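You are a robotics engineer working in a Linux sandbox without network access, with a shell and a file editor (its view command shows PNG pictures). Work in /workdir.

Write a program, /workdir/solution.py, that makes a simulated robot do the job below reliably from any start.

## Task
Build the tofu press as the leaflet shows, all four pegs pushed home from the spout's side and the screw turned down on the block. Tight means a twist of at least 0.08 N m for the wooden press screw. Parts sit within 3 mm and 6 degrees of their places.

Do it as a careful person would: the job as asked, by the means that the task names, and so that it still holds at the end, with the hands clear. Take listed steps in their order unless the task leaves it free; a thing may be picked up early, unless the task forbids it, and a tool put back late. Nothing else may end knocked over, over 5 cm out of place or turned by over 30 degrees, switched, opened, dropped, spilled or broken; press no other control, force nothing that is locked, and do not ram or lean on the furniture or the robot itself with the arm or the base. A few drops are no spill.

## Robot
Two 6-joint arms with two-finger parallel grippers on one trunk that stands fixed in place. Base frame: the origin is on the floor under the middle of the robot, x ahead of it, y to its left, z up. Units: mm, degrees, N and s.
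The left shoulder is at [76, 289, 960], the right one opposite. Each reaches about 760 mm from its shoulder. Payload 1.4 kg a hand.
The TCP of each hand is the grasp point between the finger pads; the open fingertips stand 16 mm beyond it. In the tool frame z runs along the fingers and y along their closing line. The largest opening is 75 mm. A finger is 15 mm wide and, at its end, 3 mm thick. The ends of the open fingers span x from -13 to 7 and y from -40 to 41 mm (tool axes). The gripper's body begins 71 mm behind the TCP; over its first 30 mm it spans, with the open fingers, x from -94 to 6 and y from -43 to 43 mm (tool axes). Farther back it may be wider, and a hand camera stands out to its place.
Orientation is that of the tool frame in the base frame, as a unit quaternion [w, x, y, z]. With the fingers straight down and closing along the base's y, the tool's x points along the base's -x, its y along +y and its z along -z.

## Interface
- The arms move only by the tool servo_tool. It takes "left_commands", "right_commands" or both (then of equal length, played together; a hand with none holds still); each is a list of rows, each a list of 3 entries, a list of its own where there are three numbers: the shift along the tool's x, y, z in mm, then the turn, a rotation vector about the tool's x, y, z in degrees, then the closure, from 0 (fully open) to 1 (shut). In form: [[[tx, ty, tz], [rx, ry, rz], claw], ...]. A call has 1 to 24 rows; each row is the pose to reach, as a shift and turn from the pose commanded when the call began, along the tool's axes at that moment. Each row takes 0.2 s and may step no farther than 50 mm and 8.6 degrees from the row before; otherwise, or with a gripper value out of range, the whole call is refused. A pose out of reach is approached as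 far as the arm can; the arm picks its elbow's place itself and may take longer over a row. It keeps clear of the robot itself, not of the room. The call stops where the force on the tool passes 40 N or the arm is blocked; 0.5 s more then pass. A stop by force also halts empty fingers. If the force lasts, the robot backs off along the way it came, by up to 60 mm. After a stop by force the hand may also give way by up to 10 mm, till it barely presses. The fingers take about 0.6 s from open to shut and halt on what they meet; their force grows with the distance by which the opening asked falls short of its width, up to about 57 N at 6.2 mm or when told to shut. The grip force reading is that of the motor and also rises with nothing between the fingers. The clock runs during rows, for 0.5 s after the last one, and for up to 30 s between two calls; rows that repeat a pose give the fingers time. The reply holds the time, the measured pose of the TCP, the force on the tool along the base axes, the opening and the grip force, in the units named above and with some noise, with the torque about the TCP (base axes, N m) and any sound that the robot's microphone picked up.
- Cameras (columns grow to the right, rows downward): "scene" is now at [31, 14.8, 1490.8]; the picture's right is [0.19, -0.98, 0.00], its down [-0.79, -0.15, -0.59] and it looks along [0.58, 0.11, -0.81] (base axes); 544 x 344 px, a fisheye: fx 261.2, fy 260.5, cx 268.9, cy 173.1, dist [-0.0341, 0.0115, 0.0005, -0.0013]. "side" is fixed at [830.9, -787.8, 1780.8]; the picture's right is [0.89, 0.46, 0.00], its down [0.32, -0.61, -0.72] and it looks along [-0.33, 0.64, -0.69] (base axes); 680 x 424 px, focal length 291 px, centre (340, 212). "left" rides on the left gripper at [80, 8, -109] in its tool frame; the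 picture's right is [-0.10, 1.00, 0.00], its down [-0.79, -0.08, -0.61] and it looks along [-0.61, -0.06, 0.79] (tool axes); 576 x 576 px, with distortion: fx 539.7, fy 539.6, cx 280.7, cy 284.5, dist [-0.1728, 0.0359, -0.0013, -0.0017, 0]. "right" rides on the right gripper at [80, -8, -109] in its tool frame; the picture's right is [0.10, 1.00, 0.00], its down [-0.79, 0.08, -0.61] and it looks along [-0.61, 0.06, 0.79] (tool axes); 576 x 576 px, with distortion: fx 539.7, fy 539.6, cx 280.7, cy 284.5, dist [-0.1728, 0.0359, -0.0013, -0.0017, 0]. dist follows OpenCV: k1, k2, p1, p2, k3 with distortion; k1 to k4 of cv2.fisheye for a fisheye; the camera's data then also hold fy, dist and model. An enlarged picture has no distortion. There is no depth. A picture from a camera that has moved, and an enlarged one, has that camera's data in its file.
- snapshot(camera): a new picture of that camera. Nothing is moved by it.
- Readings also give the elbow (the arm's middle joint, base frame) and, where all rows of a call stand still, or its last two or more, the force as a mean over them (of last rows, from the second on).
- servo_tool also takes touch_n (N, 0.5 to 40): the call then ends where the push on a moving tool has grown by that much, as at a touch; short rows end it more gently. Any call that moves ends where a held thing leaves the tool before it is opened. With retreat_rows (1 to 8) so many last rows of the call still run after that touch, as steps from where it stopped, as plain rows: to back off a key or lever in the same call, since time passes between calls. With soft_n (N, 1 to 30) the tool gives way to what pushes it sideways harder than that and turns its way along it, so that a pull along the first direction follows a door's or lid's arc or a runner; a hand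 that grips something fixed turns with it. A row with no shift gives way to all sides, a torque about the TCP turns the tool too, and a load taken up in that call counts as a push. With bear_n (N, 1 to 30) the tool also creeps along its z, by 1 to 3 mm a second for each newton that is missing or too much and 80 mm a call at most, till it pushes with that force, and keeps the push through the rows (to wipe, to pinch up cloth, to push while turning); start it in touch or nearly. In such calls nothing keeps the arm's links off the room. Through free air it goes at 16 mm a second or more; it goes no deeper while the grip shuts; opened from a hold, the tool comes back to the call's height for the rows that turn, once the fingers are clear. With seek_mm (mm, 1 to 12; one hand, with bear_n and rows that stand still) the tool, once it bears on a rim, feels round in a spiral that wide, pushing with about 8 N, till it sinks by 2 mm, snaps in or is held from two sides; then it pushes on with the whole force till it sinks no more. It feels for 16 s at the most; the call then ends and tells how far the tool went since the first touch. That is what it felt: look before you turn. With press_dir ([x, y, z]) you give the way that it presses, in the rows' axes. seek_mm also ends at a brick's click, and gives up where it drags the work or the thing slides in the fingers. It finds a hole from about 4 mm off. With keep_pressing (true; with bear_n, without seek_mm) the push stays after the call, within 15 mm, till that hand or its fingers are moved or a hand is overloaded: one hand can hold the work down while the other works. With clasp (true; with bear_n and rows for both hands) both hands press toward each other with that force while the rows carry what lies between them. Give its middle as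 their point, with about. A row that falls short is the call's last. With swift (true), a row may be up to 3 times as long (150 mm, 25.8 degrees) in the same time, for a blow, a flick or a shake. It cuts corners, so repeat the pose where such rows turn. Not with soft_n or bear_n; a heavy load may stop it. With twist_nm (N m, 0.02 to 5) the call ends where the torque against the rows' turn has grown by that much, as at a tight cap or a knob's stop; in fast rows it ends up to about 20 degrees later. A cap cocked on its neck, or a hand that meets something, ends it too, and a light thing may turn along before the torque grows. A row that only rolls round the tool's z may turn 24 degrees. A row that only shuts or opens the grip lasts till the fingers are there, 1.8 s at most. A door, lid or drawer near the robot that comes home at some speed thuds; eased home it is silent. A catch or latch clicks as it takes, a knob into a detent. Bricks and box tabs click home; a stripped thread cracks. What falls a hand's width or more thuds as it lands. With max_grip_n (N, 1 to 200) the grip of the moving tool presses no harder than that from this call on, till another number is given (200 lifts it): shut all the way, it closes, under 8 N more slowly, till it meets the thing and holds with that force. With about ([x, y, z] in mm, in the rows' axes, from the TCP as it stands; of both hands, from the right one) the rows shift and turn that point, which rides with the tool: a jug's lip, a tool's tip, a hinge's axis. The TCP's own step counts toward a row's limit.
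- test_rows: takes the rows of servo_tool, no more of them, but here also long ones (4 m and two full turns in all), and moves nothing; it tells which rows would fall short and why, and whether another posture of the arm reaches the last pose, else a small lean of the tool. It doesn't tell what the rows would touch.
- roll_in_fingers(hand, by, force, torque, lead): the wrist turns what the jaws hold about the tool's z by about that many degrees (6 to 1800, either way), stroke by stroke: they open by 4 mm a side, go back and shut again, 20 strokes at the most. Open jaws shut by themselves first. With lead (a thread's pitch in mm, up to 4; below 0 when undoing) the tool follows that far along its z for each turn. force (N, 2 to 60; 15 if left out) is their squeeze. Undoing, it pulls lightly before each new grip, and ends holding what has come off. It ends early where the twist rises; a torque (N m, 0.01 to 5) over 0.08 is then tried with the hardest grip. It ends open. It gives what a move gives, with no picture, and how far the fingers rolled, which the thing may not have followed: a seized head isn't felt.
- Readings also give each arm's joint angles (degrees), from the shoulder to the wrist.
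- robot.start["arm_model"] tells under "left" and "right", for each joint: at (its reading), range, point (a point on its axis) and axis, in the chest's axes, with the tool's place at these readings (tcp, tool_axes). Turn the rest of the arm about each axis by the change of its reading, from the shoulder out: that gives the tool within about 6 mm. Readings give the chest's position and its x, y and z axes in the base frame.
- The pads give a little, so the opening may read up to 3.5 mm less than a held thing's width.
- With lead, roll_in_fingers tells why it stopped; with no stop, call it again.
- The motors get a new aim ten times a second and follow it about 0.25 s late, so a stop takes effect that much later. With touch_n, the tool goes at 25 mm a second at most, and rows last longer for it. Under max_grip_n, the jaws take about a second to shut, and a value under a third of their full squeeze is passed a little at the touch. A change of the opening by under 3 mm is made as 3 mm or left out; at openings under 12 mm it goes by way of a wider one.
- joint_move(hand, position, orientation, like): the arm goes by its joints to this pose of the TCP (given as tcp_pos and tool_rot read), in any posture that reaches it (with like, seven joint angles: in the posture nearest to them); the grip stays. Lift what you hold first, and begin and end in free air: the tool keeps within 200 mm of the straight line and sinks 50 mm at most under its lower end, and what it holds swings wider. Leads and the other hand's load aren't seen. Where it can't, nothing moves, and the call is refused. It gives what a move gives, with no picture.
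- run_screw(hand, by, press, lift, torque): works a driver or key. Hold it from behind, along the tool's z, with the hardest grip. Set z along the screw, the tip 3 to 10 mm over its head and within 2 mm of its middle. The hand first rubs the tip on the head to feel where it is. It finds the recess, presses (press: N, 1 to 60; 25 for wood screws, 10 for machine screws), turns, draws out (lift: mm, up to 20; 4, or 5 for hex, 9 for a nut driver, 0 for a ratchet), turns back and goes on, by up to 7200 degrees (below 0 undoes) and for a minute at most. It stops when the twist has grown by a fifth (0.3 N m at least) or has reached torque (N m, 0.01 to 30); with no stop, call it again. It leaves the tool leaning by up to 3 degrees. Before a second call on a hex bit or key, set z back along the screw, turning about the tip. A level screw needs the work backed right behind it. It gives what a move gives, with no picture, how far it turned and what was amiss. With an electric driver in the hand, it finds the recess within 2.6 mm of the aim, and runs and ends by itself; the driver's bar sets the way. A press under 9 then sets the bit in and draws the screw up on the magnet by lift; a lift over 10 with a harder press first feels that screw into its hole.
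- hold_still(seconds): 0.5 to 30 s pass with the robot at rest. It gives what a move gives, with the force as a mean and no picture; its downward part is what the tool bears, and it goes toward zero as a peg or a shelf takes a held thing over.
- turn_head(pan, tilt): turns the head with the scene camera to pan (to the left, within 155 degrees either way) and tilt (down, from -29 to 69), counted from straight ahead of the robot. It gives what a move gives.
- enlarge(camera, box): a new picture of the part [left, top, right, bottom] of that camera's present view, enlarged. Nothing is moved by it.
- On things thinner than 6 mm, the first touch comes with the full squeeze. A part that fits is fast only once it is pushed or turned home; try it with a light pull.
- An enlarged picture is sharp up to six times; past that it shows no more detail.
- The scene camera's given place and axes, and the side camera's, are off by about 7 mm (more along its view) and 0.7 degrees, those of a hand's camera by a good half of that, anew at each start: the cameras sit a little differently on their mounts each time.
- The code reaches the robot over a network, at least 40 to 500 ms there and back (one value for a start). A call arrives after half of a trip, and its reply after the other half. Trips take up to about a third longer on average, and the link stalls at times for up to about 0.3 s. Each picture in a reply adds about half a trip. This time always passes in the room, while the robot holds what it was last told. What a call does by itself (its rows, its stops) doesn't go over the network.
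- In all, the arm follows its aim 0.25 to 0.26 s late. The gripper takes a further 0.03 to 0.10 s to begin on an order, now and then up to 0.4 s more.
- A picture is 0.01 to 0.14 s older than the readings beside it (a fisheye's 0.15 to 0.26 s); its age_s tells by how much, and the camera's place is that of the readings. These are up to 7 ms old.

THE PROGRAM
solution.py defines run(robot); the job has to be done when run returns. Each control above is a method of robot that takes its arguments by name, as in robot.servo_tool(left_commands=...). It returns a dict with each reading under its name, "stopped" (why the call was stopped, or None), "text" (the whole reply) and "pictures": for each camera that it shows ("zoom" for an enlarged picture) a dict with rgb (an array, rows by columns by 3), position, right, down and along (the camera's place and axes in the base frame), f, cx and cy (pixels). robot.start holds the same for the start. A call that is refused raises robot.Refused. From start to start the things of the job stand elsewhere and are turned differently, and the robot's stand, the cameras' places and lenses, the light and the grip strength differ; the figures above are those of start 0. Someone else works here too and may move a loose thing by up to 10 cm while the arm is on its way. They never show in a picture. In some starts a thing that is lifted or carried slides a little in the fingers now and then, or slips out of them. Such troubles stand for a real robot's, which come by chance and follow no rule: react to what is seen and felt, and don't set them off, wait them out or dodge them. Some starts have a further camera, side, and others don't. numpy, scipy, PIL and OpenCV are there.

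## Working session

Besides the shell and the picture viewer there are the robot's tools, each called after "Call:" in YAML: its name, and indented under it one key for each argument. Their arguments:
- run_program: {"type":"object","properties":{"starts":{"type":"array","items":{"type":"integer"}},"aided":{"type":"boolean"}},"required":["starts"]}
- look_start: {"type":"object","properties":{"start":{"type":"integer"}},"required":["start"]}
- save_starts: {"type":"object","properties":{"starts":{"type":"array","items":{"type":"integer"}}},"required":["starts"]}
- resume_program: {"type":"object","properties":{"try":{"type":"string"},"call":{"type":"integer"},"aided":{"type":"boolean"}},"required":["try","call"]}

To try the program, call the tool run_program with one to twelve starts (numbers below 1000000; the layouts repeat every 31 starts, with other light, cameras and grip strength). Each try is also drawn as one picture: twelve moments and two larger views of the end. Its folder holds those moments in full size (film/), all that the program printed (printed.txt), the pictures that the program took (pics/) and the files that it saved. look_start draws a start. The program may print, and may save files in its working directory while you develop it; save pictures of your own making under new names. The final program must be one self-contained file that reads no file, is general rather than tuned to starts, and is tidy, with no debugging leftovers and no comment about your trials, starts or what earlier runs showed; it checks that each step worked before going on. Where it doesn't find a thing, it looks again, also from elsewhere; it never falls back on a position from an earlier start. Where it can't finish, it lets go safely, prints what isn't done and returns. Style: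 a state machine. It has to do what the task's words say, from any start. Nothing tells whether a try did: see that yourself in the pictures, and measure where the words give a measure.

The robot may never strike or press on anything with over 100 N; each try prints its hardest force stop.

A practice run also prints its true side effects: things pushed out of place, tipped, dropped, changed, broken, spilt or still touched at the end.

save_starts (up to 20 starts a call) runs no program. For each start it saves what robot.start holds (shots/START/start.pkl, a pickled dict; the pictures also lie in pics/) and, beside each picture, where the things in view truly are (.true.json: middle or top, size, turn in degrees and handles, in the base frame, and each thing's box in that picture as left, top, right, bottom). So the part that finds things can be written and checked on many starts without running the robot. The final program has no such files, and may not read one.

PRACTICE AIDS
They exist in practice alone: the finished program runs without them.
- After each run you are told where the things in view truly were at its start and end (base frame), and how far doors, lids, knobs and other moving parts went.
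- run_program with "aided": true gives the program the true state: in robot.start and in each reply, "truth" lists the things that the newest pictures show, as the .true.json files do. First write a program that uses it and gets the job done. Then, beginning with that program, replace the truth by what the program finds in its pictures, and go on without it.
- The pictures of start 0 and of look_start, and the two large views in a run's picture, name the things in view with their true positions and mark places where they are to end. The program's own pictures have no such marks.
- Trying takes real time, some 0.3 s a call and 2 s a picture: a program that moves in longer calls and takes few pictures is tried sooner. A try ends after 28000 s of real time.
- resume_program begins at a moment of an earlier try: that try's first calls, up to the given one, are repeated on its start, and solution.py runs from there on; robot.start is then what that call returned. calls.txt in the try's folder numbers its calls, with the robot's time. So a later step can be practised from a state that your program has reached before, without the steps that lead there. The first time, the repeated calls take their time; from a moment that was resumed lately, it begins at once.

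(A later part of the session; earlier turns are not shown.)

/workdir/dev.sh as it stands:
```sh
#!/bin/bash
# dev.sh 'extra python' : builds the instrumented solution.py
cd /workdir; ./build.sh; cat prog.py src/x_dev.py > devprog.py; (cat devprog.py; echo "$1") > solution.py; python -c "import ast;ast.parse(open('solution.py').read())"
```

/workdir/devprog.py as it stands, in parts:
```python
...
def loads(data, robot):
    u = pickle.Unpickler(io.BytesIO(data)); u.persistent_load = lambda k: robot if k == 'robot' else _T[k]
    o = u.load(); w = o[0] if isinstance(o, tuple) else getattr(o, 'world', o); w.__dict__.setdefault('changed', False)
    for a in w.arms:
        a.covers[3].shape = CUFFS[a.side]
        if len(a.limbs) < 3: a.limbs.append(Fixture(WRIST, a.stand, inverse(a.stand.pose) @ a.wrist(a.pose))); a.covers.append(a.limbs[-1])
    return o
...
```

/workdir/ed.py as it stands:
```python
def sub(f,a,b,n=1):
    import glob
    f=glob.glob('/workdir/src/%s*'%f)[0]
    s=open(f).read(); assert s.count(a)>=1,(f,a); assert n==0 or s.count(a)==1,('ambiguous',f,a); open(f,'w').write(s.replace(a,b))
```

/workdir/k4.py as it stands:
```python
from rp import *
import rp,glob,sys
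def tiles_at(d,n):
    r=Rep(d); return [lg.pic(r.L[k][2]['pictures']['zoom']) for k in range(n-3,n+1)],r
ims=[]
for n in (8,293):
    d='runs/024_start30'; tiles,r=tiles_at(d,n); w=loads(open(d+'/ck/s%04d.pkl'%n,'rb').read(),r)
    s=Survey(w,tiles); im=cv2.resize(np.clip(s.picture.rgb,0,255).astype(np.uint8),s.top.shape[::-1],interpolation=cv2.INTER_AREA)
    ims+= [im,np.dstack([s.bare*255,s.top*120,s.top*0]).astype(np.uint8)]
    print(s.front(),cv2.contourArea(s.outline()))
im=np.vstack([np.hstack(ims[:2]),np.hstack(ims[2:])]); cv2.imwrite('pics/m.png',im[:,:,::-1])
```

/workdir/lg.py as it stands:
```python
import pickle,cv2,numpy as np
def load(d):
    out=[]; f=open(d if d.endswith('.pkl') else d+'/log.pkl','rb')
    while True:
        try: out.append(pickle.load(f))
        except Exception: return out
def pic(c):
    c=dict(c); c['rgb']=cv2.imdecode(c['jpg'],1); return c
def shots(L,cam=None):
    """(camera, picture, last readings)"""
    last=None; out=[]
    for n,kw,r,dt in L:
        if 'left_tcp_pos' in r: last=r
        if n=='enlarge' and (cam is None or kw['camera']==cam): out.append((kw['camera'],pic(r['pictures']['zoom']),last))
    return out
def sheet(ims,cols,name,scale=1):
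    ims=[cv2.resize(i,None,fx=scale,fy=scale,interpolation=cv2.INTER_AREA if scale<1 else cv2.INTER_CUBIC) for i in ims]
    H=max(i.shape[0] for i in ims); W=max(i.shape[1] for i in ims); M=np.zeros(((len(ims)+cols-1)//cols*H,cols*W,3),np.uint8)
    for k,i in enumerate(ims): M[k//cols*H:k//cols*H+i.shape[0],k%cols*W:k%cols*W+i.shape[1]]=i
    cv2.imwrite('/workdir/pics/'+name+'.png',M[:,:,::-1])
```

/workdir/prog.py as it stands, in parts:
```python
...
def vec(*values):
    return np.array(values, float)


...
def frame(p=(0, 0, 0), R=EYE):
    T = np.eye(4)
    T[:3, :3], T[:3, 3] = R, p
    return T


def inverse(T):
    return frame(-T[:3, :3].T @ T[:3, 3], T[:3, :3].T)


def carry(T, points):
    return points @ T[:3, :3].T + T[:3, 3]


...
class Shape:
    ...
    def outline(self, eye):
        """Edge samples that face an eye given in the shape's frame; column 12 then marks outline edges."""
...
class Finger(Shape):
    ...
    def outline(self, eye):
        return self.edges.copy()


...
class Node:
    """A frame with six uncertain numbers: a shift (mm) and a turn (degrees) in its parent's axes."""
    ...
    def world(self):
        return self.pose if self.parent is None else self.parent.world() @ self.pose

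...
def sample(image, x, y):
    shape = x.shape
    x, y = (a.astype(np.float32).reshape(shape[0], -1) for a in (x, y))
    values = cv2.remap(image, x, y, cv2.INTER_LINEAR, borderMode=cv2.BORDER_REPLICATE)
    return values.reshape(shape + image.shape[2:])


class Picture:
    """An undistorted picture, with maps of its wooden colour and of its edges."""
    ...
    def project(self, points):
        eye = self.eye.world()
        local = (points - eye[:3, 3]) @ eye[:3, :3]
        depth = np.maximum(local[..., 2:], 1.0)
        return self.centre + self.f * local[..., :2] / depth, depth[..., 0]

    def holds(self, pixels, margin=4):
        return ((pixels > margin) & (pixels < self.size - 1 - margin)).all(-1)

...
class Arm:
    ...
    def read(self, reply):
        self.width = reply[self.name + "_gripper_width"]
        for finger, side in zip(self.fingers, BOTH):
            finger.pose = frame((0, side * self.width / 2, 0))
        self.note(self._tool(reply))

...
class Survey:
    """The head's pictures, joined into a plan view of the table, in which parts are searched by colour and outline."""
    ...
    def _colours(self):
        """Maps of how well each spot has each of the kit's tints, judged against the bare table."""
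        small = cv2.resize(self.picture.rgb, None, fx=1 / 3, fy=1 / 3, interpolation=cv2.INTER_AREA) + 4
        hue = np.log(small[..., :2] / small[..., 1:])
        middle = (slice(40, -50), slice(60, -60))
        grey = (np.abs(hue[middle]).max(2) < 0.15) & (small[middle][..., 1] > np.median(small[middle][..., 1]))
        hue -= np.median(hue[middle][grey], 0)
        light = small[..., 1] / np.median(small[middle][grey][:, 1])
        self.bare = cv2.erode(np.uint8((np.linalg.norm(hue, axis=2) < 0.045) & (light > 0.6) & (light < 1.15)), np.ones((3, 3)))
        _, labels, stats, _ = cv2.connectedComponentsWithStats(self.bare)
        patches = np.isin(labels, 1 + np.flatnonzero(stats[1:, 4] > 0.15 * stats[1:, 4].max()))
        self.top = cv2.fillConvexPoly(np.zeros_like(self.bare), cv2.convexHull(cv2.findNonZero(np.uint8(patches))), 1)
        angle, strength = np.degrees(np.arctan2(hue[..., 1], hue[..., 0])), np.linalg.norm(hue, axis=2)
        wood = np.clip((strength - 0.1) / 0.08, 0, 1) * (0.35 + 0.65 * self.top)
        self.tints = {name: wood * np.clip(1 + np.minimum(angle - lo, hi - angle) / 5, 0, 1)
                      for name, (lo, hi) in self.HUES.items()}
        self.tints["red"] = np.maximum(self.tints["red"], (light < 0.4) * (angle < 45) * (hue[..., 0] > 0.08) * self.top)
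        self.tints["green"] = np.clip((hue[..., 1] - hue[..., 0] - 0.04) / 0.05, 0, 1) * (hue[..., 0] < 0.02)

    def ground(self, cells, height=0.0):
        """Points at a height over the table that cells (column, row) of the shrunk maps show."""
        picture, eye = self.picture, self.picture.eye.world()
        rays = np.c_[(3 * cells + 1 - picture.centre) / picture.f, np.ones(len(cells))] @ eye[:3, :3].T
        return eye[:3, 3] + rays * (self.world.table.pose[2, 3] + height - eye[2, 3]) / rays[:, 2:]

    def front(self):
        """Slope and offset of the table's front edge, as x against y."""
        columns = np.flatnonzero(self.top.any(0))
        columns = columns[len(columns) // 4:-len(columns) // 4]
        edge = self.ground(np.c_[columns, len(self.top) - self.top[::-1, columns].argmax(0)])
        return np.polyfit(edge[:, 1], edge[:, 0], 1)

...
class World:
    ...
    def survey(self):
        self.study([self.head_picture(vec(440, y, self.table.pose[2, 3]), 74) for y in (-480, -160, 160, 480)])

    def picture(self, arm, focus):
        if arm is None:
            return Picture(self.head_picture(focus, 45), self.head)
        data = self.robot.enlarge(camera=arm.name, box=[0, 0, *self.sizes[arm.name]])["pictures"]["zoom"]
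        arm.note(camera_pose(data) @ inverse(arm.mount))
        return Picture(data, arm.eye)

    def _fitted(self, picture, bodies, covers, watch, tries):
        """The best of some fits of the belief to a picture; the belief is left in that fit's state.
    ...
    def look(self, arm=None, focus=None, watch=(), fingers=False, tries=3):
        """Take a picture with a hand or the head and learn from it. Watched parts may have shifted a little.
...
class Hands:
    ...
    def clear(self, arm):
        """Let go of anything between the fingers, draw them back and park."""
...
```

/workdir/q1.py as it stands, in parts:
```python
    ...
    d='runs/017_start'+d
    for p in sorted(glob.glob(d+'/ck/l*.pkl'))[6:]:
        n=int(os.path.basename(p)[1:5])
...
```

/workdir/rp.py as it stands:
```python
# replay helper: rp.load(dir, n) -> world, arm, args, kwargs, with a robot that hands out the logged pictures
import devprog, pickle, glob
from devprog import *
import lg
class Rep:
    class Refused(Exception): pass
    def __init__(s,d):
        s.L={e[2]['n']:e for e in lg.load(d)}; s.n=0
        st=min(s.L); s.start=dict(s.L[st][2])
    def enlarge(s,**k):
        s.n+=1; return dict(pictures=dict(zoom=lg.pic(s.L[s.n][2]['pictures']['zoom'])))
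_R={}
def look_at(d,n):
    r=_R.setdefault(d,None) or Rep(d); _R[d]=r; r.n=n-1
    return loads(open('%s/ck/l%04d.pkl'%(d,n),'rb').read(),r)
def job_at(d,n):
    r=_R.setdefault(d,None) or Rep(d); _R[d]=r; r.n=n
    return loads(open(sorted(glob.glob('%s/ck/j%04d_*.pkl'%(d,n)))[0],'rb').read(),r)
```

```bash
cd /workdir; cat > k7.py <<'E'
import pickle,numpy as np,cv2
S=pickle.load(open('smalls.pkl','rb'))
middle=(slice(40,-50),slice(60,-60))
def peak(small,pc,pw):
    hue=np.log(small[...,:2]/small[...,1:]); g=small[middle][...,1]; b=g>np.percentile(g,pc)
    counts,a,_=np.histogram2d(*hue[middle][b].T,70,[(-0.35,0.35)]*2,weights=g[b]**pw)
    counts=cv2.GaussianBlur(counts,(0,0),2)
    i,j=np.unravel_index(counts.argmax(),counts.shape)
    c2=counts.copy(); ii,jj=np.mgrid[:70,:70]; c2[np.hypot(ii-i,jj-j)<8]=0
    return c2.max()/counts.max()
for pc,pw in ((50,0),(60,0),(65,0),(70,0),(50,2),(0,4),(50,4)):
    r=[peak(s.astype(np.float32),pc,pw) for s in S.values()]; print(pc,pw,np.round(np.percentile(r,[50,90,100]),2))
E
python k7.py; cat src/30_belief.py
```

```text
50 0 [0.06 0.23 0.48]
60 0 [0.04 0.08 0.46]
65 0 [0.03 0.07 0.45]
70 0 [0.04 0.08 0.34]
50 2 [0.06 0.17 0.41]
0 4 [0.11 0.38 0.64]
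50 4 [0.06 0.14 0.34]


# ---------------------------------------------------------------- what is known, and how well

class Node:
    """A frame with six uncertain numbers: a shift (mm) and a turn (degrees) in its parent's axes."""
    carried = False

    def __init__(self, belief, name, pose, parent=None, shape=None):
        self.belief, self.name, self.pose, self.parent, self.shape = belief, name, pose, parent, shape
        self.slot = belief.add(self)

    def world(self):
        return self.pose if self.parent is None else self.parent.world() @ self.pose

    def chain(self):
        return [self] + ([] if self.parent is None else self.parent.chain())

    def twist(self, origin):
        """Motion about an origin (mm, radians, world axes) for each of the node's six numbers."""
        axes = EYE if self.parent is None else self.parent.world()[:3, :3]
        spin = np.radians(1) * axes
        return np.block([[axes, skew(self.world()[:3, 3] - origin) @ spin], [0 * EYE, spin]])

    def nudge(self, step):
        self.pose = shifted(turned(self.pose, step[3:]), step[:3])

    @property
    def state(self):
        return self.pose

    @state.setter
    def state(self, pose):
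        self.pose = pose

    def fade(self, share, doubt):
        """Forget part of what is known of a frame that strays about its parent by this much."""
        cov = self.belief.cov
        self.pose = between(np.eye(4), self.pose, share)
        cov[self.slot] *= share
        cov[:, self.slot] *= share
        self.loosen(np.sqrt(1 - share ** 2) * doubt)

    def put(self, pose, doubt, parent=None, pivot=None):
        """Start anew from a world pose, with these standard deviations."""
        self.parent = parent
        self.pose = pose if parent is None else inverse(parent.world()) @ pose
        self.belief.cov[self.slot], self.belief.cov[:, self.slot] = 0, 0
        self.loosen(doubt, pivot)

    def loosen(self, doubt, pivot=None):
        """Add doubt, as six numbers or as columns of them; turns are about the frame's origin or a point of its parent."""
        modes = np.diag(np.array(doubt, float)) if np.ndim(doubt) == 1 else doubt
        if pivot is not None:
            modes[:3, 3:] = np.radians(skew(pivot - self.pose[:3, 3])) @ modes[3:, 3:]
        self.belief.cov[np.ix_(self.slot, self.slot)] += modes @ modes.T


class Fixture(Node):
    """A body whose pose on its parent is not in doubt."""

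    def __init__(self, shape, parent, pose=np.eye(4)):
        self.shape, self.parent, self.pose = shape, parent, pose

    def chain(self):
        return self.parent.chain()


class Belief:
    """One Kalman filter over the poses of the arms, the cameras and the parts."""

    def __init__(self):
        self.nodes, self.cov = [], np.zeros((0, 0))

    def add(self, node):
        self.nodes.append(node)
        self.cov = np.pad(self.cov, (0, 6))
        slot = np.arange(len(self.cov) - 6, len(self.cov))
        self.cov[slot, slot] = 1e-6
        return slot

    def save(self):
        return [node.state for node in self.nodes], self.cov.copy()

    def restore(self, saved):
        for node, state in zip(self.nodes, saved[0]):
            node.state = state
        self.cov = saved[1].copy()

    def nudge(self, step):
        for node in self.nodes:
            if step[node.slot].any():
                node.nudge(step[node.slot])

    def relative(self, node, other, origin):
        """How a node moves against another, about an origin, for each number of the state."""
        rows = np.zeros((6, len(self.cov)))
        for sign, end in ((1, node), (-1, other)):
            for link in ([] if end is None else end.chain()):
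                rows[:, link.slot] += sign * link.twist(origin)
        return rows


# ---------------------------------------------------------------- pictures

def camera_pose(data):
    axes = np.c_[data["right"], data["down"], data["along"]]
    return frame(data["position"], Rotation.from_matrix(axes).as_matrix())


def sample(image, x, y):
    shape = x.shape
    x, y = (a.astype(np.float32).reshape(shape[0], -1) for a in (x, y))
    values = cv2.remap(image, x, y, cv2.INTER_LINEAR, borderMode=cv2.BORDER_REPLICATE)
    return values.reshape(shape + image.shape[2:])


class Picture:
    """An undistorted picture, with maps of its wooden colour and of its edges."""
    COARSE = 3

    def __init__(self, data, eye):
        self.eye, self.f, self.centre = eye, data["f"], vec(data["cx"], data["cy"]) - 0.5
        self.rgb = cv2.GaussianBlur(data["rgb"].astype(np.float32), (0, 0), 0.8)
        self.size = vec(*self.rgb.shape[1::-1])
        red, green, blue = cv2.split(cv2.GaussianBlur(self.rgb, (0, 0), 1.0))
        self.warmth = (red - 0.5 * green - 0.5 * blue) / (red + green + blue + 20)
        self.wood = np.clip((self.warmth - 0.015) / 0.04, 0, 1)
        self.noise = float(np.median(np.linalg.norm(self.rgb[2::6, ::6] - self.rgb[:-2:6, ::6], axis=2)))
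        self.maps = None

    def project(self, points):
        eye = self.eye.world()
        local = (points - eye[:3, 3]) @ eye[:3, :3]
        depth = np.maximum(local[..., 2:], 1.0)
        return self.centre + self.f * local[..., :2] / depth, depth[..., 0]

    def holds(self, pixels, margin=4):
        return ((pixels > margin) & (pixels < self.size - 1 - margin)).all(-1)

    def oriented(self):
        """Shrunk maps: edge strength for eight directions, then the wooden colour."""
        if self.maps is None:
            scale = 1 / self.COARSE
            small = cv2.resize(self.rgb, None, fx=scale, fy=scale, interpolation=cv2.INTER_AREA)
            gx, gy = cv2.Sobel(small, -1, 1, 0, scale=0.25), cv2.Sobel(small, -1, 0, 1, scale=0.25)
            xx, xy, yy = (gx * gx).sum(2), (gx * gy).sum(2), (gy * gy).sum(2)
            norm = xx + yy + (0.16 * small.mean(2)) ** 2 + (2 * self.noise) ** 2 + 4
            maps = []
            for angle in np.arange(8) * np.pi / 4:
                aligned = np.maximum(np.float32(np.cos(angle)) * (xx - yy) + np.float32(2 * np.sin(angle)) * xy, 0)
                strength = (aligned / norm) ** 2
                maps.append(cv2.GaussianBlur(strength, (0, 0), 0.7) - 0.7 * cv2.blur(strength, (11, 11)))
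            maps.append(cv2.resize(self.wood, small.shape[1::-1], interpolation=cv2.INTER_AREA))
            self.maps = np.array(maps, np.float32)
        return self.maps

    def edges_near(self, marks, reach):
        """Offsets along each mark's normal at which the picture has edges, and how likely each is the mark's."""
        steps = np.arange(-reach - 2, reach + 3.0)
        x, y = (marks.pixel[:, k, None] + marks.normal[:, k, None] * steps for k in (0, 1))
        dx, dy = -2 * marks.normal[:, 1:], 2 * marks.normal[:, :1]
        profile = (sample(self.rgb, x, y) + sample(self.rgb, x + dx, y + dy) + sample(self.rgb, x - dx, y - dy)) / 3
        rise = profile[:, 2:] - profile[:, :-2]
        slope = np.sqrt(np.einsum("ijk,ijk->ij", rise, rise))
        before, here, after = slope[:, :-2], slope[:, 1:-1], slope[:, 2:]
        peak = (here > before) & (here >= after)
        offsets = steps[2:-2] + 0.5 * (before - after) / np.minimum(before - 2 * here + after, -1e-3) * peak
        weight = peak * here ** 2 / (here ** 2 + (0.06 * profile[:, 2:-2, 1]) ** 2 + (1.8 * self.noise) ** 2 + 1)
        wood = sample(self.wood, x, y)
        match = np.where(marks.wooden[:, None], wood, 1 - wood)
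        light = profile.sum(2)
        darker = np.clip((0.8 * light[:, 4:] - light[:, :-4]) / (0.2 * light[:, 4:] + 1), 0, 1)
        inside = np.maximum(match[:, :-4], 0.7 * darker * marks.glossy[:, None])
        weight *= 0.1 + 0.9 * np.where(marks.dark[:, None], darker, inside)
        weight *= np.where(marks.outline[:, None], 1, 0.1 + 0.9 * match[:, 4:])
        hue = profile / (light[..., None] + 20)
        inner, outer = (hue[:, np.clip(np.arange(2, len(steps) - 2) + k, 0, len(steps) - 1)] for k in (-4, 4))
        weight *= np.where(marks.glossy[:, None], np.clip(np.abs(inner - outer).sum(2) / 0.09, 0.4, 1), 1)
        weight *= self.holds(np.stack([x[:, 2:-2], y[:, 2:-2]], -1), 2)
        best = np.argsort(-weight, axis=1)[:, :4]
        return np.take_along_axis(offsets, best, 1), np.take_along_axis(weight, best, 1)


class Marks:
    """Points on the model's edges that a picture should show."""
    SPACING = 7.0

    def __init__(self, picture, bodies, covers, margin=4):
        self.picture, self.bodies = picture, bodies
        self.origin = picture.eye.world()[:3, 3]
        poses = {body: body.world() for body in [*bodies, *covers]}
        poses = {body: T for body, T in poses.items() if self._in_view(carry(T, body.shape.corners), margin)}
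        blocks = [np.zeros((0, 15))]
        for index, body in enumerate(bodies):
            if body in poses:
                blocks.append(self._of_body(index, body, poses[body], margin))
        rows = np.vstack(blocks)
        lifted = rows[:, 0:3] + 0.25 * rows[:, 6:9]
        for body, T in poses.items():
            back = inverse(T)
            hidden = body.shape.hides(carry(back, self.origin), carry(back, lifted))
            if body.shape.tint == "finger" and body in bodies:
                hidden &= rows[:, 11] != bodies.index(body)
            rows, lifted = rows[~hidden], lifted[~hidden]
        self.point, self.outline, self.wooden = rows[:, 0:3], rows[:, 9] > 0, rows[:, 10] > 0
        self.owner, self.across = rows[:, 11].astype(int), rows[:, 12:]
        tints = np.array([body.shape.tint for body in bodies])[self.owner]
        self.dark, self.glossy = tints == "finger", (tints == "red") & self.outline
        self.pixel, self.depth = picture.project(self.point)
        along = unit(picture.project(self.point + 0.1 * rows[:, 3:6])[0] - self.pixel)
        self.normal = np.c_[-along[:, 1], along[:, 0]]
        outward = picture.project(self.point + 0.1 * rows[:, 6:9])[0] - self.pixel
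        self.normal *= np.where((outward * self.normal).sum(1) < 0, -1, 1)[:, None]

    def _in_view(self, corners, margin):
        pixels, depth = self.picture.project(corners)
        return depth.max() > 20 and (pixels.max(0) > margin).all() and (pixels.min(0) < self.picture.size - margin).all()

    def _of_body(self, index, body, T, margin):
        rows = body.shape.outline(carry(inverse(T), self.origin))
        points, tangents = carry(T, rows[:, 0:3]), rows[:, 3:6] @ T[:3, :3].T
        pixels, depth = self.picture.project(points)
        pitch = np.linalg.norm(self.picture.project(points + Shape.STEP * tangents)[0] - pixels, axis=1)
        stride = np.maximum(np.round(self.SPACING / np.maximum(pitch, 0.1)), 1)
        keep = (rows[:, 13] % stride == stride // 2) & (depth > 30) & self.picture.holds(pixels, margin)
        outward = (rows[:, 6:9] + rows[:, 9:12]) @ T[:3, :3].T
        wooden = body.shape.tint not in ("green", "finger")
        return np.c_[points, tangents, outward, rows[:, 12], np.tile([wooden, index], (len(rows), 1)), 1 - rows[:, 3:6] ** 2][keep]

    def response(self, belief, direction, chosen=slice(None)):
        """Pixels that each mark moves along a direction for each number of the state."""
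        picture, point, owner = self.picture, self.point[chosen], self.owner[chosen]
        slant = (direction * (self.pixel[chosen] - picture.centre)).sum(1) / picture.f
        gradient = np.c_[direction, -slant] @ picture.eye.world()[:3, :3].T * (picture.f / self.depth[chosen, None])
        local = np.c_[gradient, np.cross(point - self.origin, gradient)]
        rows = np.zeros((len(point), len(belief.cov)))
        for index in np.unique(owner):
            own = owner == index
            rows[own] = local[own] @ belief.relative(self.bodies[index], picture.eye, self.origin)
        return rows


class Fit:
    """Fits the belief to the edges in one picture."""
    PIXEL, SWELL = 2.5, 1.0

    def __init__(self, belief, picture, bodies, covers=()):
        self.belief, self.picture, self.bodies, self.covers = belief, picture, list(bodies), covers
        self.moved = np.zeros(len(belief.cov))
        self.after = belief.cov
        self.score, self.count, self.weakest, self.spread = {}, {}, {}, 0.0

    def _solve(self, rows, weight, residual, held):
        """The further step of the state that weighs these residuals against what was known before.

        The edges of a held part may all be found a little too far out or in, which is not to pass for its distance.
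        """
        used = np.flatnonzero(np.abs(rows).sum(0) > 1e-9)
        rows, cov, shared = rows[:, used], self.belief.cov, weight * held
        weighted = rows * weight[:, None] - np.outer(shared, shared @ rows) / (shared.sum() + self.SWELL ** -2)
        information = rows.T @ weighted
        mixing = np.linalg.inv(np.eye(len(used)) + information @ cov[np.ix_(used, used)])
        spread = cov[:, used] @ mixing
        self.after = cov - spread @ information @ cov[used]
        return spread @ (weighted.T @ residual + information @ self.moved[used]) - self.moved

    def _apply(self, step):
        self.belief.nudge(step)
        self.moved += step

    def jump(self, rng):
        """Start from a random state that the belief allows."""
        values, axes = np.linalg.eigh(self.belief.cov)
        self._apply(axes @ (np.sqrt(np.maximum(values, 0)) * rng.normal(size=len(values))))

    def search(self, group, least=5.0):
        """Slide and roll a group's marks over the picture, as far as they are in doubt, to where they fit best."""
        marks = Marks(self.picture, self.bodies, self.covers, margin=-10)
        chosen = np.flatnonzero(np.isin(marks.owner, [self.bodies.index(body) for body in group]))
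        if len(chosen) < 12:
            return
        chosen = chosen[::len(chosen) // 260 + 1]
        pixel, normal = marks.pixel[chosen], marks.normal[chosen]
        arm = pixel - pixel.mean(0)
        radius = np.sqrt((arm ** 2).sum(1).mean())
        swirl = np.c_[-arm[:, 1], arm[:, 0]] / radius
        across, down = (marks.response(self.belief, np.tile(e, (len(chosen), 1)), chosen) for e in np.eye(2))
        modes = np.array([across.mean(0), down.mean(0), (swirl[:, 0] @ across + swirl[:, 1] @ down) / len(chosen)])
        cov = modes @ self.after @ modes.T + np.diag([least ** 2, least ** 2, 1.0])
        self.spread = max(self.spread, np.sqrt(cov.diagonal().max()))
        cell, maps = self.picture.COARSE, self.picture.oriented()
        span = np.minimum(np.ceil(2.8 * np.sqrt(np.diag(cov)[:2]) / cell), 40).astype(int)
        pad = span.max() + 30
        maps = np.pad(maps, ((0, 0), (pad, pad), (pad, pad)))
        maps[8, :pad], maps[8, -pad:], maps[8, :, :pad], maps[8, :, -pad:] = 0.6, 0.6, 0.6, 0.6
        windows = np.lib.stride_tricks.sliding_window_view(maps, (2 * span[1] + 1, 2 * span[0] + 1), (1, 2))
        shifts = np.stack(np.meshgrid(*[np.arange(-s, s + 1.0) * cell for s in span]), -1)
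        layer = np.round(np.arctan2(normal[:, 1], normal[:, 0]) * 8 / np.pi).astype(int) % 8
        sign = np.where(marks.wooden[chosen], 1, -1).astype(np.float32)
        turns = min(int(2.5 * np.sqrt(cov[2, 2]) / 4), 7)
        best = (-np.inf, None)
        for roll in np.arange(-turns, turns + 1) * 4.0:
            spot = pixel + roll * swirl
            on, inside = ((np.round((p + 0.5) / cell - 0.5).astype(int) + pad - span) for p in (spot, spot - 4 * normal))
            score = windows[layer, on[:, 1], on[:, 0]].mean(0)
            score += 0.3 * np.tensordot(sign, windows[8, inside[:, 1], inside[:, 0]], 1) / len(sign)
            offset = np.dstack([shifts, np.full(score.shape, roll)])
            score -= 0.006 * np.einsum("ijk,kl,ijl->ij", offset, np.linalg.inv(cov), offset)
            if score.max() > best[0]:
                best = (score.max(), offset.reshape(-1, 3)[score.argmax()])
        self._hold(modes, best[1])

    def _hold(self, modes, offset):
        cov = self.after
        gain = cov @ modes.T @ np.linalg.inv(modes @ cov @ modes.T + np.diag([1.0, 1.0, 4.0]))
        self._apply(gain @ offset)
        self.after = cov - gain @ modes @ cov

    def refine(self, widths):
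        """Pull the marks onto the edges near them, with ever narrower windows (pixels)."""
        for width in widths:
            marks = Marks(self.picture, self.bodies, self.covers)
            if len(marks.point) < 6:
                self.after, self.score, self.count = self.belief.cov, {}, {}
                return
            offsets, likely = self.picture.edges_near(marks, int(2.5 * width + 1))
            rows = marks.response(self.belief, marks.normal)
            step, held = np.zeros(len(self.moved)), np.array([body.carried for body in self.bodies])[marks.owner]
            for narrow in (1.0, 0.8, 0.65):
                share = likely * np.exp(-0.5 * ((offsets - (rows @ step)[:, None]) / (width * narrow)) ** 2)
                total = share.sum(1)
                residual = (share * offsets).sum(1) / (total + 1e-9)
                step = self._solve(rows, total / (total + 0.15) / self.PIXEL ** 2, residual, held)
            self._apply(step)
        near = (likely * np.exp(-0.5 * ((offsets - (rows @ step)[:, None]) / 1.3) ** 2)).max(1)
        for index, body in enumerate(self.bodies):
            own = marks.owner == index
            self.count[body] = int(own.sum())
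            self.score[body] = float(near[own].mean()) if self.count[body] else 0.0
            self.weakest[body] = ((near[own] @ marks.across[own] + 6 * self.score[body]) / (marks.across[own].sum(0) + 6)).min()

    def total(self):
        count = sum(self.count.values())
        return sum(self.score[body] * self.count[body] for body in self.count) / max(count, 1)

    def scores(self):
        """The score of each body of which enough is in view; for matt wood, that of the edges across its worst axis."""
        return {body: (self.score if body.shape.tint in ("red", "green") else self.weakest)[body]
                for body in self.count if self.count[body] >= 10}

    def merit(self, singles):
        """The total, in which some bodies count as much as all the others."""
        scores = [score for body, score in self.scores().items() if body in singles]
        return (self.total() + min(scores + [self.total()])) / 2

    def keep(self):
        self.belief.cov = (self.after + self.after.T) / 2
```

```bash
cd /workdir; python - <<'E'
from ed import sub
sub('50','''        """Maps of how well each spot has each of the kit's tints, judged against the bare table."""
''','''        """Maps of how well each spot has each of the kit's tints, judged against the bare table, the commonest light hue."""
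''')
sub('50','''        middle = (slice(40, -50), slice(60, -60))
        grey = (np.abs(hue[middle]).max(2) < 0.15) & (small[middle][..., 1] > np.median(small[middle][..., 1]))
        hue -= np.median(hue[middle][grey], 0)
        light = small[..., 1] / np.median(small[middle][grey][:, 1])
''','''        hues, lights = hue[40:-50, 60:-60], small[40:-50, 60:-60, 1]
        counts, levels, _ = np.histogram2d(*hues[lights >= np.percentile(lights, 60)].T, 70, [(-0.35, 0.35)] * 2)
        commonest = levels[list(np.unravel_index(cv2.GaussianBlur(counts, (0, 0), 2).argmax(), counts.shape))]
        table = (np.abs(hues - commonest).max(2) < 0.07) & (lights >= np.median(lights))
        hue -= np.median(hues[table], 0)
        light = small[..., 1] / np.median(lights[table])
''')
E
./dev.sh 'STOP = lambda job: job.troubles >= 9 or job.world.robot.clock > 3200'; python k4.py
cat > k8.py <<'E'
from rp import *
S=pickle.load(open('smalls.pkl','rb'))
class P: pass
res=[];ims=[]
for (d,n),small in S.items():
    s=Survey.__new__(Survey); s.picture=P(); s.picture.rgb=cv2.resize(small.astype(np.float32)-4,None,fx=3,fy=3,interpolation=cv2.INTER_NEAREST); s._colours()
    res.append((int(s.top.sum()),round(s.bare.sum()/s.top.sum(),2),d,n))
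res.sort(); print(res[:5],res[-3:]); print(sorted(res,key=lambda r:r[1])[:5])
E
python k8.py
```

```text
[ -0.  323.4] 581238.0384521484
[  0.  323.9] 608222.596636124
[(62230, np.float64(0.4), '020_start71', 279), (62261, np.float64(0.39), '020_start71', 8), (62469, np.float64(0.38), '015_start13', 8), (62469, np.float64(0.41), '015_start13', 667), (62472, np.float64(0.38), '014_start13', 8)] [(78407, np.float64(0.5), '020_start68', 8), (78410, np.float64(0.52), '020_start68', 492), (78785, np.float64(0.51), '023_start26', 8)]
[(62469, np.float64(0.38), '015_start13', 8), (62472, np.float64(0.38), '014_start13', 8), (62473, np.float64(0.38), '011_start13', 8), (62477, np.float64(0.38), '013_start13', 8), (62261, np.float64(0.39), '020_start71', 8)]
```

View /workdir/pics/m.png

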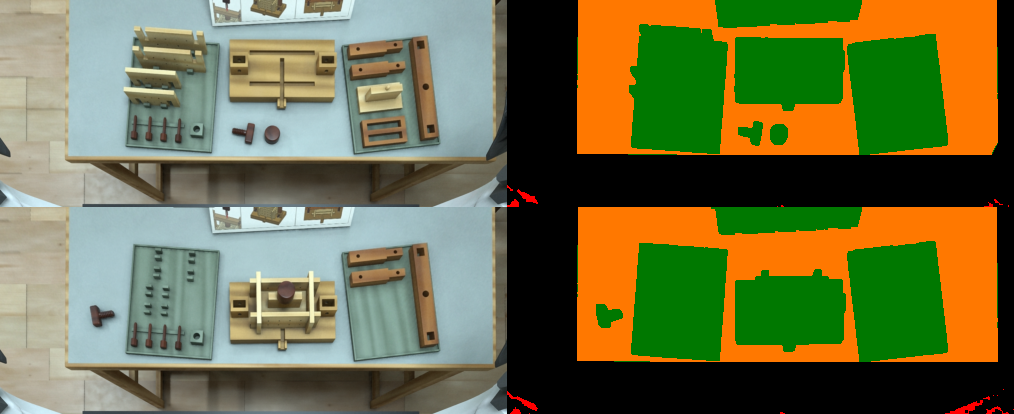

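```bash
cd /workdir; cat > k9.py <<'E'
from rp import *
import rp,glob,sys,random
random.seed(int(sys.argv[1]))
res=[]
for d in random.sample(sorted(glob.glob('runs/024_start1*')),4):
    ls=sorted(glob.glob(d+'/ck/l*.pkl'))
    for p in random.sample(ls,14):
        n=int(p[-8:-4]); out=[]
        for g in (0,.085,-.085):
            w,arm,a,k=look_at(d,n); r=w.robot; gain=np.exp([g,0,-g])
            def enl(r=r,**kw):
                o=Rep.enlarge(r,**kw); z=o['pictures']['zoom']; z['rgb']=np.clip(z['rgb']*gain,0,255).astype(np.uint8); return o
            r.enlarge=enl; v=w.look(arm,*a,**k); del r.enlarge
            watch=list(k.get('watch',[]))+[x.held for x in w.arms if x.held]
            ref=arm.pose if arm else w.base.world()
            out.append(({b.name+str(w.parts.index(b)):(s,b.least) for b,s in v.items()},[carry(inverse(ref)@b.world(),b.kind.probes) for b in watch+[w.base]]))
        row=[]
        for o in out[1:]:
            lost=[(b,round(out[0][0][b][0],2),round(s[0],2)) for b,s in o[0].items() if b in out[0][0] and s[0]<s[1]<=out[0][0][b][0]]
            row.append((round(max(np.abs(x-y).max() for x,y in zip(o[1],out[0][1])),1),lost))
        if max(r_[0] for r_ in row)>1 or any(r_[1] for r_ in row): print(d[5:],n,arm and arm.name,row)
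        res.append([r_[0] for r_ in row])
    rp._R.clear()
print(np.percentile(res,[50,90,100],axis=0).round(2).T)
E
export OMP_NUM_THREADS=1; python k9.py 1 > o1.txt & python k9.py 2 > o2.txt; wait; cat o1.txt o2.txt | sed 's/np.float64//g' | cut -c1-220
```

```text
024_start126 588 right [((0.1), []), ((0.1), [('end board10', (0.92), (0.31))])]
024_start126 49 left [((2.6), [('left tray0', 0.67, 0.32)]), ((0.1), [])]
024_start133 239 None [((0.0), []), ((0.0), [('long board8', (0.48), (0.23))])]
024_start133 14 left [((0.1), []), ((0.0), [('end board10', (0.67), (0.39))])]
024_start133 266 None [((0.0), []), ((0.0), [('long board8', (0.44), (0.26))])]
024_start133 12 left [((0.1), []), ((0.1), [('lid7', (0.73), (0.31))])]
024_start133 162 left [((0.3), []), ((0.6), [('end board11', (0.8), (0.32))])]
024_start125 341 left [((0.9), [('left tray0', 0.66, 0.33)]), ((0.4), [])]
024_start125 359 left [((1.6), [('right tray1', 0.82, 0.36)]), ((0.5), [])]
024_start125 534 right [((0.1), [('left tray0', 0.58, 0.35)]), ((1.5), [])]
024_start125 756 right [((0.0), []), ((0.0), [('end board11', (0.85), (0.38))])]
024_start125 447 left [((0.2), [('right tray1', 0.65, 0.32)]), ((0.0), [])]
024_start125 44 left [((0.3), [('left tray0', 0.86, 0.29)]), ((0.0), [])]
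024_start125 455 left [((0.7), [('left tray0', 0.76, 0.32)]), ((0.2), [])]
024_start128 196 left [((0.0), [('left tray0', 0.72, 0.23)]), ((0.1), [('end board11', (0.87), (0.26))])]
024_start128 526 left [((0.4), [('left tray0', 0.81, 0.26)]), ((0.1), [])]
024_start128 484 left [((2.0), [('left tray0', 0.74, 0.24)]), ((0.1), [])]
024_start128 452 right [((0.1), []), ((0.8), [('beam3', (0.82), (0.34))])]
024_start128 849 right [((0.1), []), ((0.0), [('long board9', (0.61), (0.12))])]
024_start128 872 right [((0.1), []), ((0.1), [('long board9', (0.66), (0.23))])]
024_start128 809 right [((1.8), []), ((0.2), [('lid7', (0.45), (0.36))])]
024_start128 380 left [((0.1), [('right tray1', 0.88, 0.32)]), ((0.0), [])]
[[0.1 0.6 2.6]
 [0.1 0.3 1.5]]
024_start124 263 left [((0.0), [('right tray1', 0.75, 0.24)]), ((0.0), [])]
024_start124 481 right [((0.0), []), ((0.4), [('end board11', (0.74), (0.18))])]
024_start124 392 right [((0.0), []), ((0.1), [('long board8', (0.52), (0.37)), ('end board10', (0.74), (0.29))])]
024_start124 66 left [((0.2), [('left tray0', 0.44, 0.09)]), ((0.1), [])]
024_start124 251 left [((0.1), [('right tray1', 0.73, 0.24)]), ((0.0), [])]
024_start124 619 right [((0.0), []), ((0.1), [('end board11', (0.93), (0.4))])]
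024_start124 853 None [((0.0), []), ((0.0), [('end board11', (0.86), (0.33))])]
024_start124 575 left [((0.1), [('right tray1', 0.88, 0.24)]), ((0.1), [])]
024_start124 420 left [((0.3), [('right tray1', 0.85, 0.35)]), ((0.1), [])]
024_start125 56 left [((0.3), [('left tray0', 0.5, 0.15)]), ((0.1), [])]
024_start125 255 None [((0.0), []), ((0.0), [('end board11', (0.94), (0.27))])]
024_start125 270 right [((0.1), []), ((0.1), [('end board11', (0.84), (0.31))])]
024_start125 46 left [((0.1), [('left tray0', 0.87, 0.28)]), ((0.0), [])]
024_start133 270 None [((0.5), []), ((0.6), [('long board8', (0.45), (0.27))])]
024_start133 81 left [((1.1), [('left tray0', 0.48, 0.18)]), ((0.1), [])]
024_start133 239 None [((0.0), []), ((0.0), [('long board8', (0.48), (0.23))])]
024_start129 778 right [((0.1), [('left tray0', 0.72, 0.17)]), ((0.1), [])]
024_start129 977 right [((0.1), [('left tray0', 0.69, 0.14)]), ((0.0), [])]
024_start129 387 None [((0.0), []), ((0.0), [('end board10', (0.73), (0.24))])]
024_start129 837 right [((0.0), [('left tray0', 0.69, 0.15)]), ((0.1), [('long board9', (0.72), (0.35)), ('end board11', (0.78), (0.38))])]
024_start129 445 right [((5.6), [('right tray1', 0.69, 0.2)]), ((0.2), [])]
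024_start129 854 right [((0.1), [('left tray0', 0.72, 0.16)]), ((0.0), [])]
024_start129 864 right [((0.1), [('right tray1', 0.64, 0.13)]), ((0.1), [])]
024_start129 921 right [((0.1), [('left tray0', 0.71, 0.15)]), ((0.3), [('long board9', (0.71), (0.36)), ('end board11', (0.71), (0.35))])]
024_start129 561 left [((0.1), []), ((0.2), [('long board9', (0.82), (0.24)), ('end board10', (0.74), (0.14))])]
024_start129 762 right [((0.7), [('left tray0', 0.78, 0.23)]), ((0.2), [])]
024_start129 551 None [((0.1), []), ((0.1), [('long board9', (0.93), (0.38)), ('end board11', (0.76), (0.21))])]
024_start129 764 right [((0.0), [('left tray0', 0.76, 0.21)]), ((0.0), [])]
024_start129 835 right [((0.1), [('left tray0', 0.69, 0.16)]), ((0.1), [])]
[[0.  0.3 5.6]
 [0.1 0.2 0.9]]
```

```bash
cd /workdir; cat > k10.py <<'E'
from rp import *
import rp,glob,sys
def tiles_at(r,n): return [lg.pic(r.L[k][2]['pictures']['zoom']) for k in range(n-3,n+1)]
for d in sorted(glob.glob('runs/02[34]_*'))+sorted(glob.glob('runs/016_start39'))+sorted(glob.glob('runs/020_start80')):
    r=Rep(d); rp._R.clear(); rp._R[d]=r
    w=loads(open(d+'/ck/s0008.pkl','rb').read(),r); s=Survey(w,tiles_at(r,8))
    bare=s.ground(np.argwhere(cv2.erode(s.bare*s.top,np.ones((9,9)))[::3,::3])[:,::-1]*3)
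    def hue(picture):
        pixels,depth=picture.project(bare); pixels=pixels[picture.holds(pixels)&(depth>50)].astype(int)
        c=picture.rgb[pixels[:,1],pixels[:,0]]+4
        if len(c)<10: return '--'
        c=c[c[:,1]>=np.median(c[:,1])]
        return '%d,%d(%d)'%(*np.round(100*np.median(np.log(c[:,:2]/c[:,1:]),0)),2*len(c))
    out=['H',hue(s.picture)]
    for p in sorted(glob.glob(d+'/ck/l*.pkl'))[:6]:
        w,arm,a,k=look_at(d,int(p[-8:-4])); out+=[arm.name[0],hue(w.picture(arm,None))]
    print(d[9:],*out)
E
python k10.py
```

```text
start110 H -9,1(2466) l -4,2(332) l -4,3(1294) l -4,4(690) r -9,0(366) r -9,0(1220) r -9,0(730)
start20 H -10,2(2926) l -5,5(588) l -5,5(1656) l -4,6(994) r -7,3(650) r -7,4(1566) r -7,4(1010)
start21 H -6,3(2570) l -9,0(426) l -8,1(1464) l 8,23(814) r -6,2(616) r -6,2(1408) r -6,2(1028)
start22 H -8,4(3284) l -6,2(746) l -6,2(1788) l -5,3(1242) r -8,2(766) r -8,2(1754) r -8,2(1258)
start23 H -9,1(2864) l -6,2(496) l -6,2(1456) l -5,4(882) r -5,1(500) r -5,1(1460) r -5,2(908)
start24 H -10,3(2276) l -7,3(370) l -6,4(1134) l -6,4(766) r -5,3(294) r -5,3(1088) r -5,4(714)
start25 H -2,6(3300) l -3,4(602) l -3,4(1864) l 1,6(1062) r -9,0(790) r -9,0(1648) r -10,-1(1318)
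start26 H -5,5(3264) l 1,5(504) l -3,5(1680) l -2,6(1022) r -5,4(744) r -5,4(1650) r -5,5(1160)
start27 H -8,1(2568) l -4,2(300) l -4,3(1450) l -4,3(640) r 0,4(634) r 0,4(1410) r 0,3(898)
start28 H -6,6(2784) l -5,6(446) l -5,7(1502) l -4,7(920) r -7,4(630) r -7,4(1484) r -7,4(994)
start29 H -8,-3(2452) l -9,-4(266) l -9,-4(1420) l -8,-4(644) r -5,-5(580) r -5,-5(1278) r -5,-4(878)
start30 H -16,-2(2568) l -10,2(394) l -11,2(1344) l -9,3(800) r -9,1(626) r -8,1(1364) r -9,1(942)
start124 H -7,-2(2438) l -2,2(252) l -2,3(1376) l 2,7(602) r -7,0(542) r -7,0(1224) r -7,1(808)
start125 H -6,3(3024) l -5,6(566) l -5,6(1542) l -4,7(928) r -5,3(572) r -5,4(1570) r -5,4(988)
start126 H -7,4(3124) l -5,7(634) l -7,6(1636) l -5,8(1136) r -7,5(684) r -7,5(1596) r -8,5(1254)
start127 H -2,4(2260) l -6,0(270) l -6,0(1132) l -4,2(674) r -9,-2(348) r -9,-2(1014) r -10,-2(720)
start128 H -3,5(2304) l -3,5(236) l -3,6(1218) l -3,6(594) r -9,2(386) r -9,2(1056) r -9,2(788)
start129 H -8,1(2636) l -4,6(392) l -5,4(1214) l 1,12(840) r 0,4(468) r 0,5(1190) r -1,4(850)
start130 H -5,8(2910) l -2,10(770) l -3,11(1378) l -2,11(1212) r -6,7(424) r -6,7(1598) r -6,8(950)
start131 H -2,9(2930) l -6,8(366) l -7,7(1540) l 4,27(822) r -7,7(690) r -6,8(1404) r -8,5(1054)
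start132 H -5,4(2498) l -6,4(332) l -5,4(1272) l -2,8(742) r -6,4(542) r -5,4(1262) r -5,4(856)
start133 H -8,1(2574) l -6,5(382) l -6,5(1350) l 8,25(792) r -5,3(546) r -5,3(1382) r -5,3(892)
start134 H -5,1(3120) l -6,2(636) l -7,2(1644) l -1,8(1104) r -5,5(724) r -5,5(1650) r -6,5(1174)
start30 H -16,-2(2562) l -10,2(396) l -11,2(1348) l -9,3(808) r -9,1(626) r -8,1(1366) r -9,1(948)
start39 H 2,9(2412) l -6,5(282) l -5,5(1238) l -5,6(680) r -8,5(506) r -8,5(1200) r -8,6(780)
start80 H -11,-4(2706) l -9,-1(572) l -8,-1(1464) l -8,1(1010) r -7,0(622) r -7,0(1476) r -8,0(984)
```

```bash
cd /workdir; grep -n "warmth\|\.wood\b\|plan_eye\|self.head =\|self.eye =" src/[0-9]*.py | cut -c1-170; grep -n "class \|def \|head" fake.py | head -50
```

```text
src/30_belief.py:127:        self.warmth = (red - 0.5 * green - 0.5 * blue) / (red + green + blue + 20)
src/30_belief.py:128:        self.wood = np.clip((self.warmth - 0.015) / 0.04, 0, 1)
src/30_belief.py:154:            maps.append(cv2.resize(self.wood, small.shape[1::-1], interpolation=cv2.INTER_AREA))
src/30_belief.py:170:        wood = sample(self.wood, x, y)
src/40_arm.py:123:        self.eye = Node(belief, name, self.mount.copy(), self.hand)
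src/50_survey.py:23:        eye = world.plan_eye
src/55_world.py:47:        self.head = Node(self.belief, "head", np.eye(4))
src/55_world.py:48:        self.plan_eye = Node(self.belief, "plan", np.eye(4), self.head)
6:class Fake:
7:    class Refused(Exception): pass
8:    def __init__(s,start):
12:    def servo_tool(s,**kw):
25:def make(st):
34:def look(s,*a,**k):
37:World.look=look; World.survey=World.aim_head=lambda s:None
39:def way(s,arm,goal,opening):
46:def describe(job):
```

```bash
cd /workdir; python - <<'E'
from ed import sub
sub('30','''class Belief:
    """One Kalman''','''class Eye(Node):
    """A camera's frame. Its tones tell the camera's colour cast: they are how warm the bare table has looked to it."""

    def __init__(self, belief, name, pose, parent=None):
        super().__init__(belief, name, pose, parent)
        self.tones = [-0.015]


class Belief:
    """One Kalman''')
sub('30','''        self.wood = np.clip((self.warmth - 0.015) / 0.04, 0, 1)
''','')
sub('30','''    def project(self, points):
        eye = self.eye.world()
''','''    @functools.cached_property
    def wood(self):
        return np.clip((self.warmth - float(np.median(self.eye.tones)) - 0.03) / 0.04, 0, 1)

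    def tones(self, points):
        """How warm the picture is at those of some points that it shows well lit."""
        pixels, depth = self.project(points)
        x, y = pixels[self.holds(pixels) & (depth > 50)].astype(int).T
        return self.warmth[y, x][np.argsort(self.rgb[y, x, 1])[len(x) // 2:]].tolist()

    def project(self, points):
        eye = self.eye.world()
''')
sub('40','''self.eye = Node(belief''','''self.eye = Eye(belief''')
sub('55','''        self.head = Node(self.belief, "head", np.eye(4))
        self.plan_eye = Node(self.belief''','''        self.head = Eye(self.belief, "head", np.eye(4))
        self.plan_eye = Eye(self.belief''')
sub('50','''        self._colours()

''','''        self._colours()
        eye.tones = world.head.tones = eye.tones[:1] + self.picture.tones(self.clearings())

''')
sub('50','''    def _area(self, body):''','''    def clearings(self):
        """Points all over the bare part of the table."""
        return self.ground(3 * np.argwhere(cv2.erode(self.bare * self.top, np.ones((9, 9)))[::3, ::3])[:, ::-1])

    def _area(self, body):''')
sub('55','''        self.edge, self.top, self.changed = vec(0, 0), None, False
''','''        self.edge, self.top, self.clearings, self.changed = vec(0, 0), None, np.zeros((0, 3)), False
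''')
sub('55','''        self.edge, self.top, self.changed = survey.front(), survey.outline(), False
''','''        self.edge, self.top, self.clearings, self.changed = survey.front(), survey.outline(), survey.clearings(), False
''')
sub('55','''        if fingers:
            fit = self._fitted(picture, arm.fingers''','''        if fingers:
            arm.eye.tones += picture.tones(self.clearings)
            fit = self._fitted(picture, arm.fingers''')
sub('x_dev',"""w.__dict__.setdefault('changed', False)
""","""w.__dict__.setdefault('changed', False); w.__dict__.setdefault('clearings', np.zeros((0, 3)))
    for e in [w.head, w.plan_eye] + [a.eye for a in w.arms]: e.__dict__.setdefault('tones', [-0.015])
""")
E
./dev.sh 'STOP = lambda job: job.troubles >= 9 or job.world.robot.clock > 3200'
cat > k11.py <<'E'
# cast test with gauging
from rp import *
import rp,glob,sys,random
random.seed(int(sys.argv[1]))
res=[]
def tint(z,g): z['rgb']=np.clip(z['rgb']*np.exp([g,0,-g]),0,255).astype(np.uint8); return z
for d in random.sample(sorted(glob.glob('runs/024_start1*')),4):
    ls=sorted(glob.glob(d+'/ck/l*.pkl')); tones={}
    for g in (0,.085,-.085):
        r=rp._R.setdefault(d,None) or Rep(d); rp._R[d]=r
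        w=loads(open(d+'/ck/s0008.pkl','rb').read(),r); s=Survey(w,[tint(lg.pic(r.L[k][2]['pictures']['zoom']),g) for k in range(5,9)]); tones[g,None]=w.head.tones
        for p in ls[:6]:
            n=int(p[-8:-4]); w,arm,a,k=look_at(d,n)
            tones.setdefault((g,arm.name),[]).extend(Picture(tint(lg.pic(r.L[n][2]['pictures']['zoom']),g),arm.eye).tones(s.clearings()))
    print(d,{k:round(float(np.median(v)),3) for k,v in tones.items()})
    for p in random.sample(ls,14):
        n=int(p[-8:-4]); out=[]
        for g in (None,0,.085,-.085):
            w,arm,a,k=look_at(d,n); r=w.robot
            if g is not None: (arm.eye if arm else w.head).tones=list(tones[g,arm and arm.name])
            def enl(r=r,**kw):
                o=Rep.enlarge(r,**kw); tint(o['pictures']['zoom'],g or 0); return o
            r.enlarge=enl; v=w.look(arm,*a,**k); del r.enlarge
            watch=list(k.get('watch',[]))+[x.held for x in w.arms if x.held]
            ref=arm.pose if arm else w.base.world()
            out.append(({b.name+str(w.parts.index(b)):(s,b.least) for b,s in v.items()},[carry(inverse(ref)@b.world(),b.kind.probes) for b in watch+[w.base]]))
        row=[]
        for o in out[1:]:
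            lost=[(b,round(out[0][0][b][0],2),round(s[0],2)) for b,s in o[0].items() if b in out[0][0] and s[0]<s[1]<=out[0][0][b][0]]
            row.append((round(max(np.abs(x-y).max() for x,y in zip(o[1],out[0][1])),1),lost))
        if max(r_[0] for r_ in row)>1 or any(r_[1] for r_ in row): print(d[5:],n,arm and arm.name,row)
        res.append([r_[0] for r_ in row])
    rp._R.clear()
print(np.percentile(res,[50,90,100],axis=0).round(2).T)
E
export OMP_NUM_THREADS=1; python k11.py 1 > o1.txt & python k11.py 2 > o2.txt; wait; cat o1.txt o2.txt | sed 's/np.float64//g' | cut -c1-260
```

```text
runs/024_start126 {(0, None): -0.015, (0, 'left'): -0.009, (0, 'right'): -0.016, (0.085, None): 0.024, (0.085, 'left'): 0.031, (0.085, 'right'): 0.024, (-0.085, None): -0.055, (-0.085, 'left'): -0.049, (-0.085, 'right'): -0.055}
runs/024_start133 {(0, None): -0.026, (0, 'left'): -0.011, (0, 'right'): -0.011, (0.085, None): 0.015, (0.085, 'left'): 0.029, (0.085, 'right'): 0.029, (-0.085, None): -0.065, (-0.085, 'left'): -0.051, (-0.085, 'right'): -0.052}
runs/024_start125 {(0, None): -0.015, (0, 'left'): -0.006, (0, 'right'): -0.012, (0.085, None): 0.024, (0.085, 'left'): 0.035, (0.085, 'right'): 0.029, (-0.085, None): -0.055, (-0.085, 'left'): -0.046, (-0.085, 'right'): -0.052}
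runs/024_start128 {(0, None): -0.001, (0, 'left'): -0.001, (0, 'right'): -0.026, (0.085, None): 0.04, (0.085, 'left'): 0.039, (0.085, 'right'): 0.014, (-0.085, None): -0.042, (-0.085, 'left'): -0.042, (-0.085, 'right'): -0.066}
[[0.  0.1 0.2]
 [0.  0.1 0.3]
 [0.  0.1 0.5]]
runs/024_start124 {(0, None): -0.027, (0, 'left'): -0.0, (0, 'right'): -0.023, (0.085, None): 0.013, (0.085, 'left'): 0.04, (0.085, 'right'): 0.017, (-0.085, None): -0.066, (-0.085, 'left'): -0.041, (-0.085, 'right'): -0.063}
runs/024_start125 {(0, None): -0.015, (0, 'left'): -0.006, (0, 'right'): -0.012, (0.085, None): 0.024, (0.085, 'left'): 0.035, (0.085, 'right'): 0.029, (-0.085, None): -0.055, (-0.085, 'left'): -0.046, (-0.085, 'right'): -0.052}
runs/024_start133 {(0, None): -0.026, (0, 'left'): -0.011, (0, 'right'): -0.011, (0.085, None): 0.015, (0.085, 'left'): 0.029, (0.085, 'right'): 0.029, (-0.085, None): -0.065, (-0.085, 'left'): -0.051, (-0.085, 'right'): -0.052}
024_start133 183 left [((0.0), []), ((0.0), []), ((7.7), [])]
runs/024_start129 {(0, None): -0.023, (0, 'left'): -0.007, (0, 'right'): 0.006, (0.085, None): 0.017, (0.085, 'left'): 0.033, (0.085, 'right'): 0.047, (-0.085, None): -0.062, (-0.085, 'left'): -0.048, (-0.085, 'right'): -0.034}
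024_start129 837 right [((0.0), []), ((0.1), [('long board9', (0.72), (0.31))]), ((0.0), [])]
024_start129 921 right [((0.1), []), ((0.3), [('long board9', (0.71), (0.33)), ('end board11', (0.71), (0.36))]), ((0.1), [])]
024_start129 561 left [((0.1), []), ((0.2), [('end board10', (0.74), (0.37))]), ((0.2), [])]
[[0.  0.1 0.2]
 [0.  0.2 0.3]
 [0.  0.1 7.7]]
```

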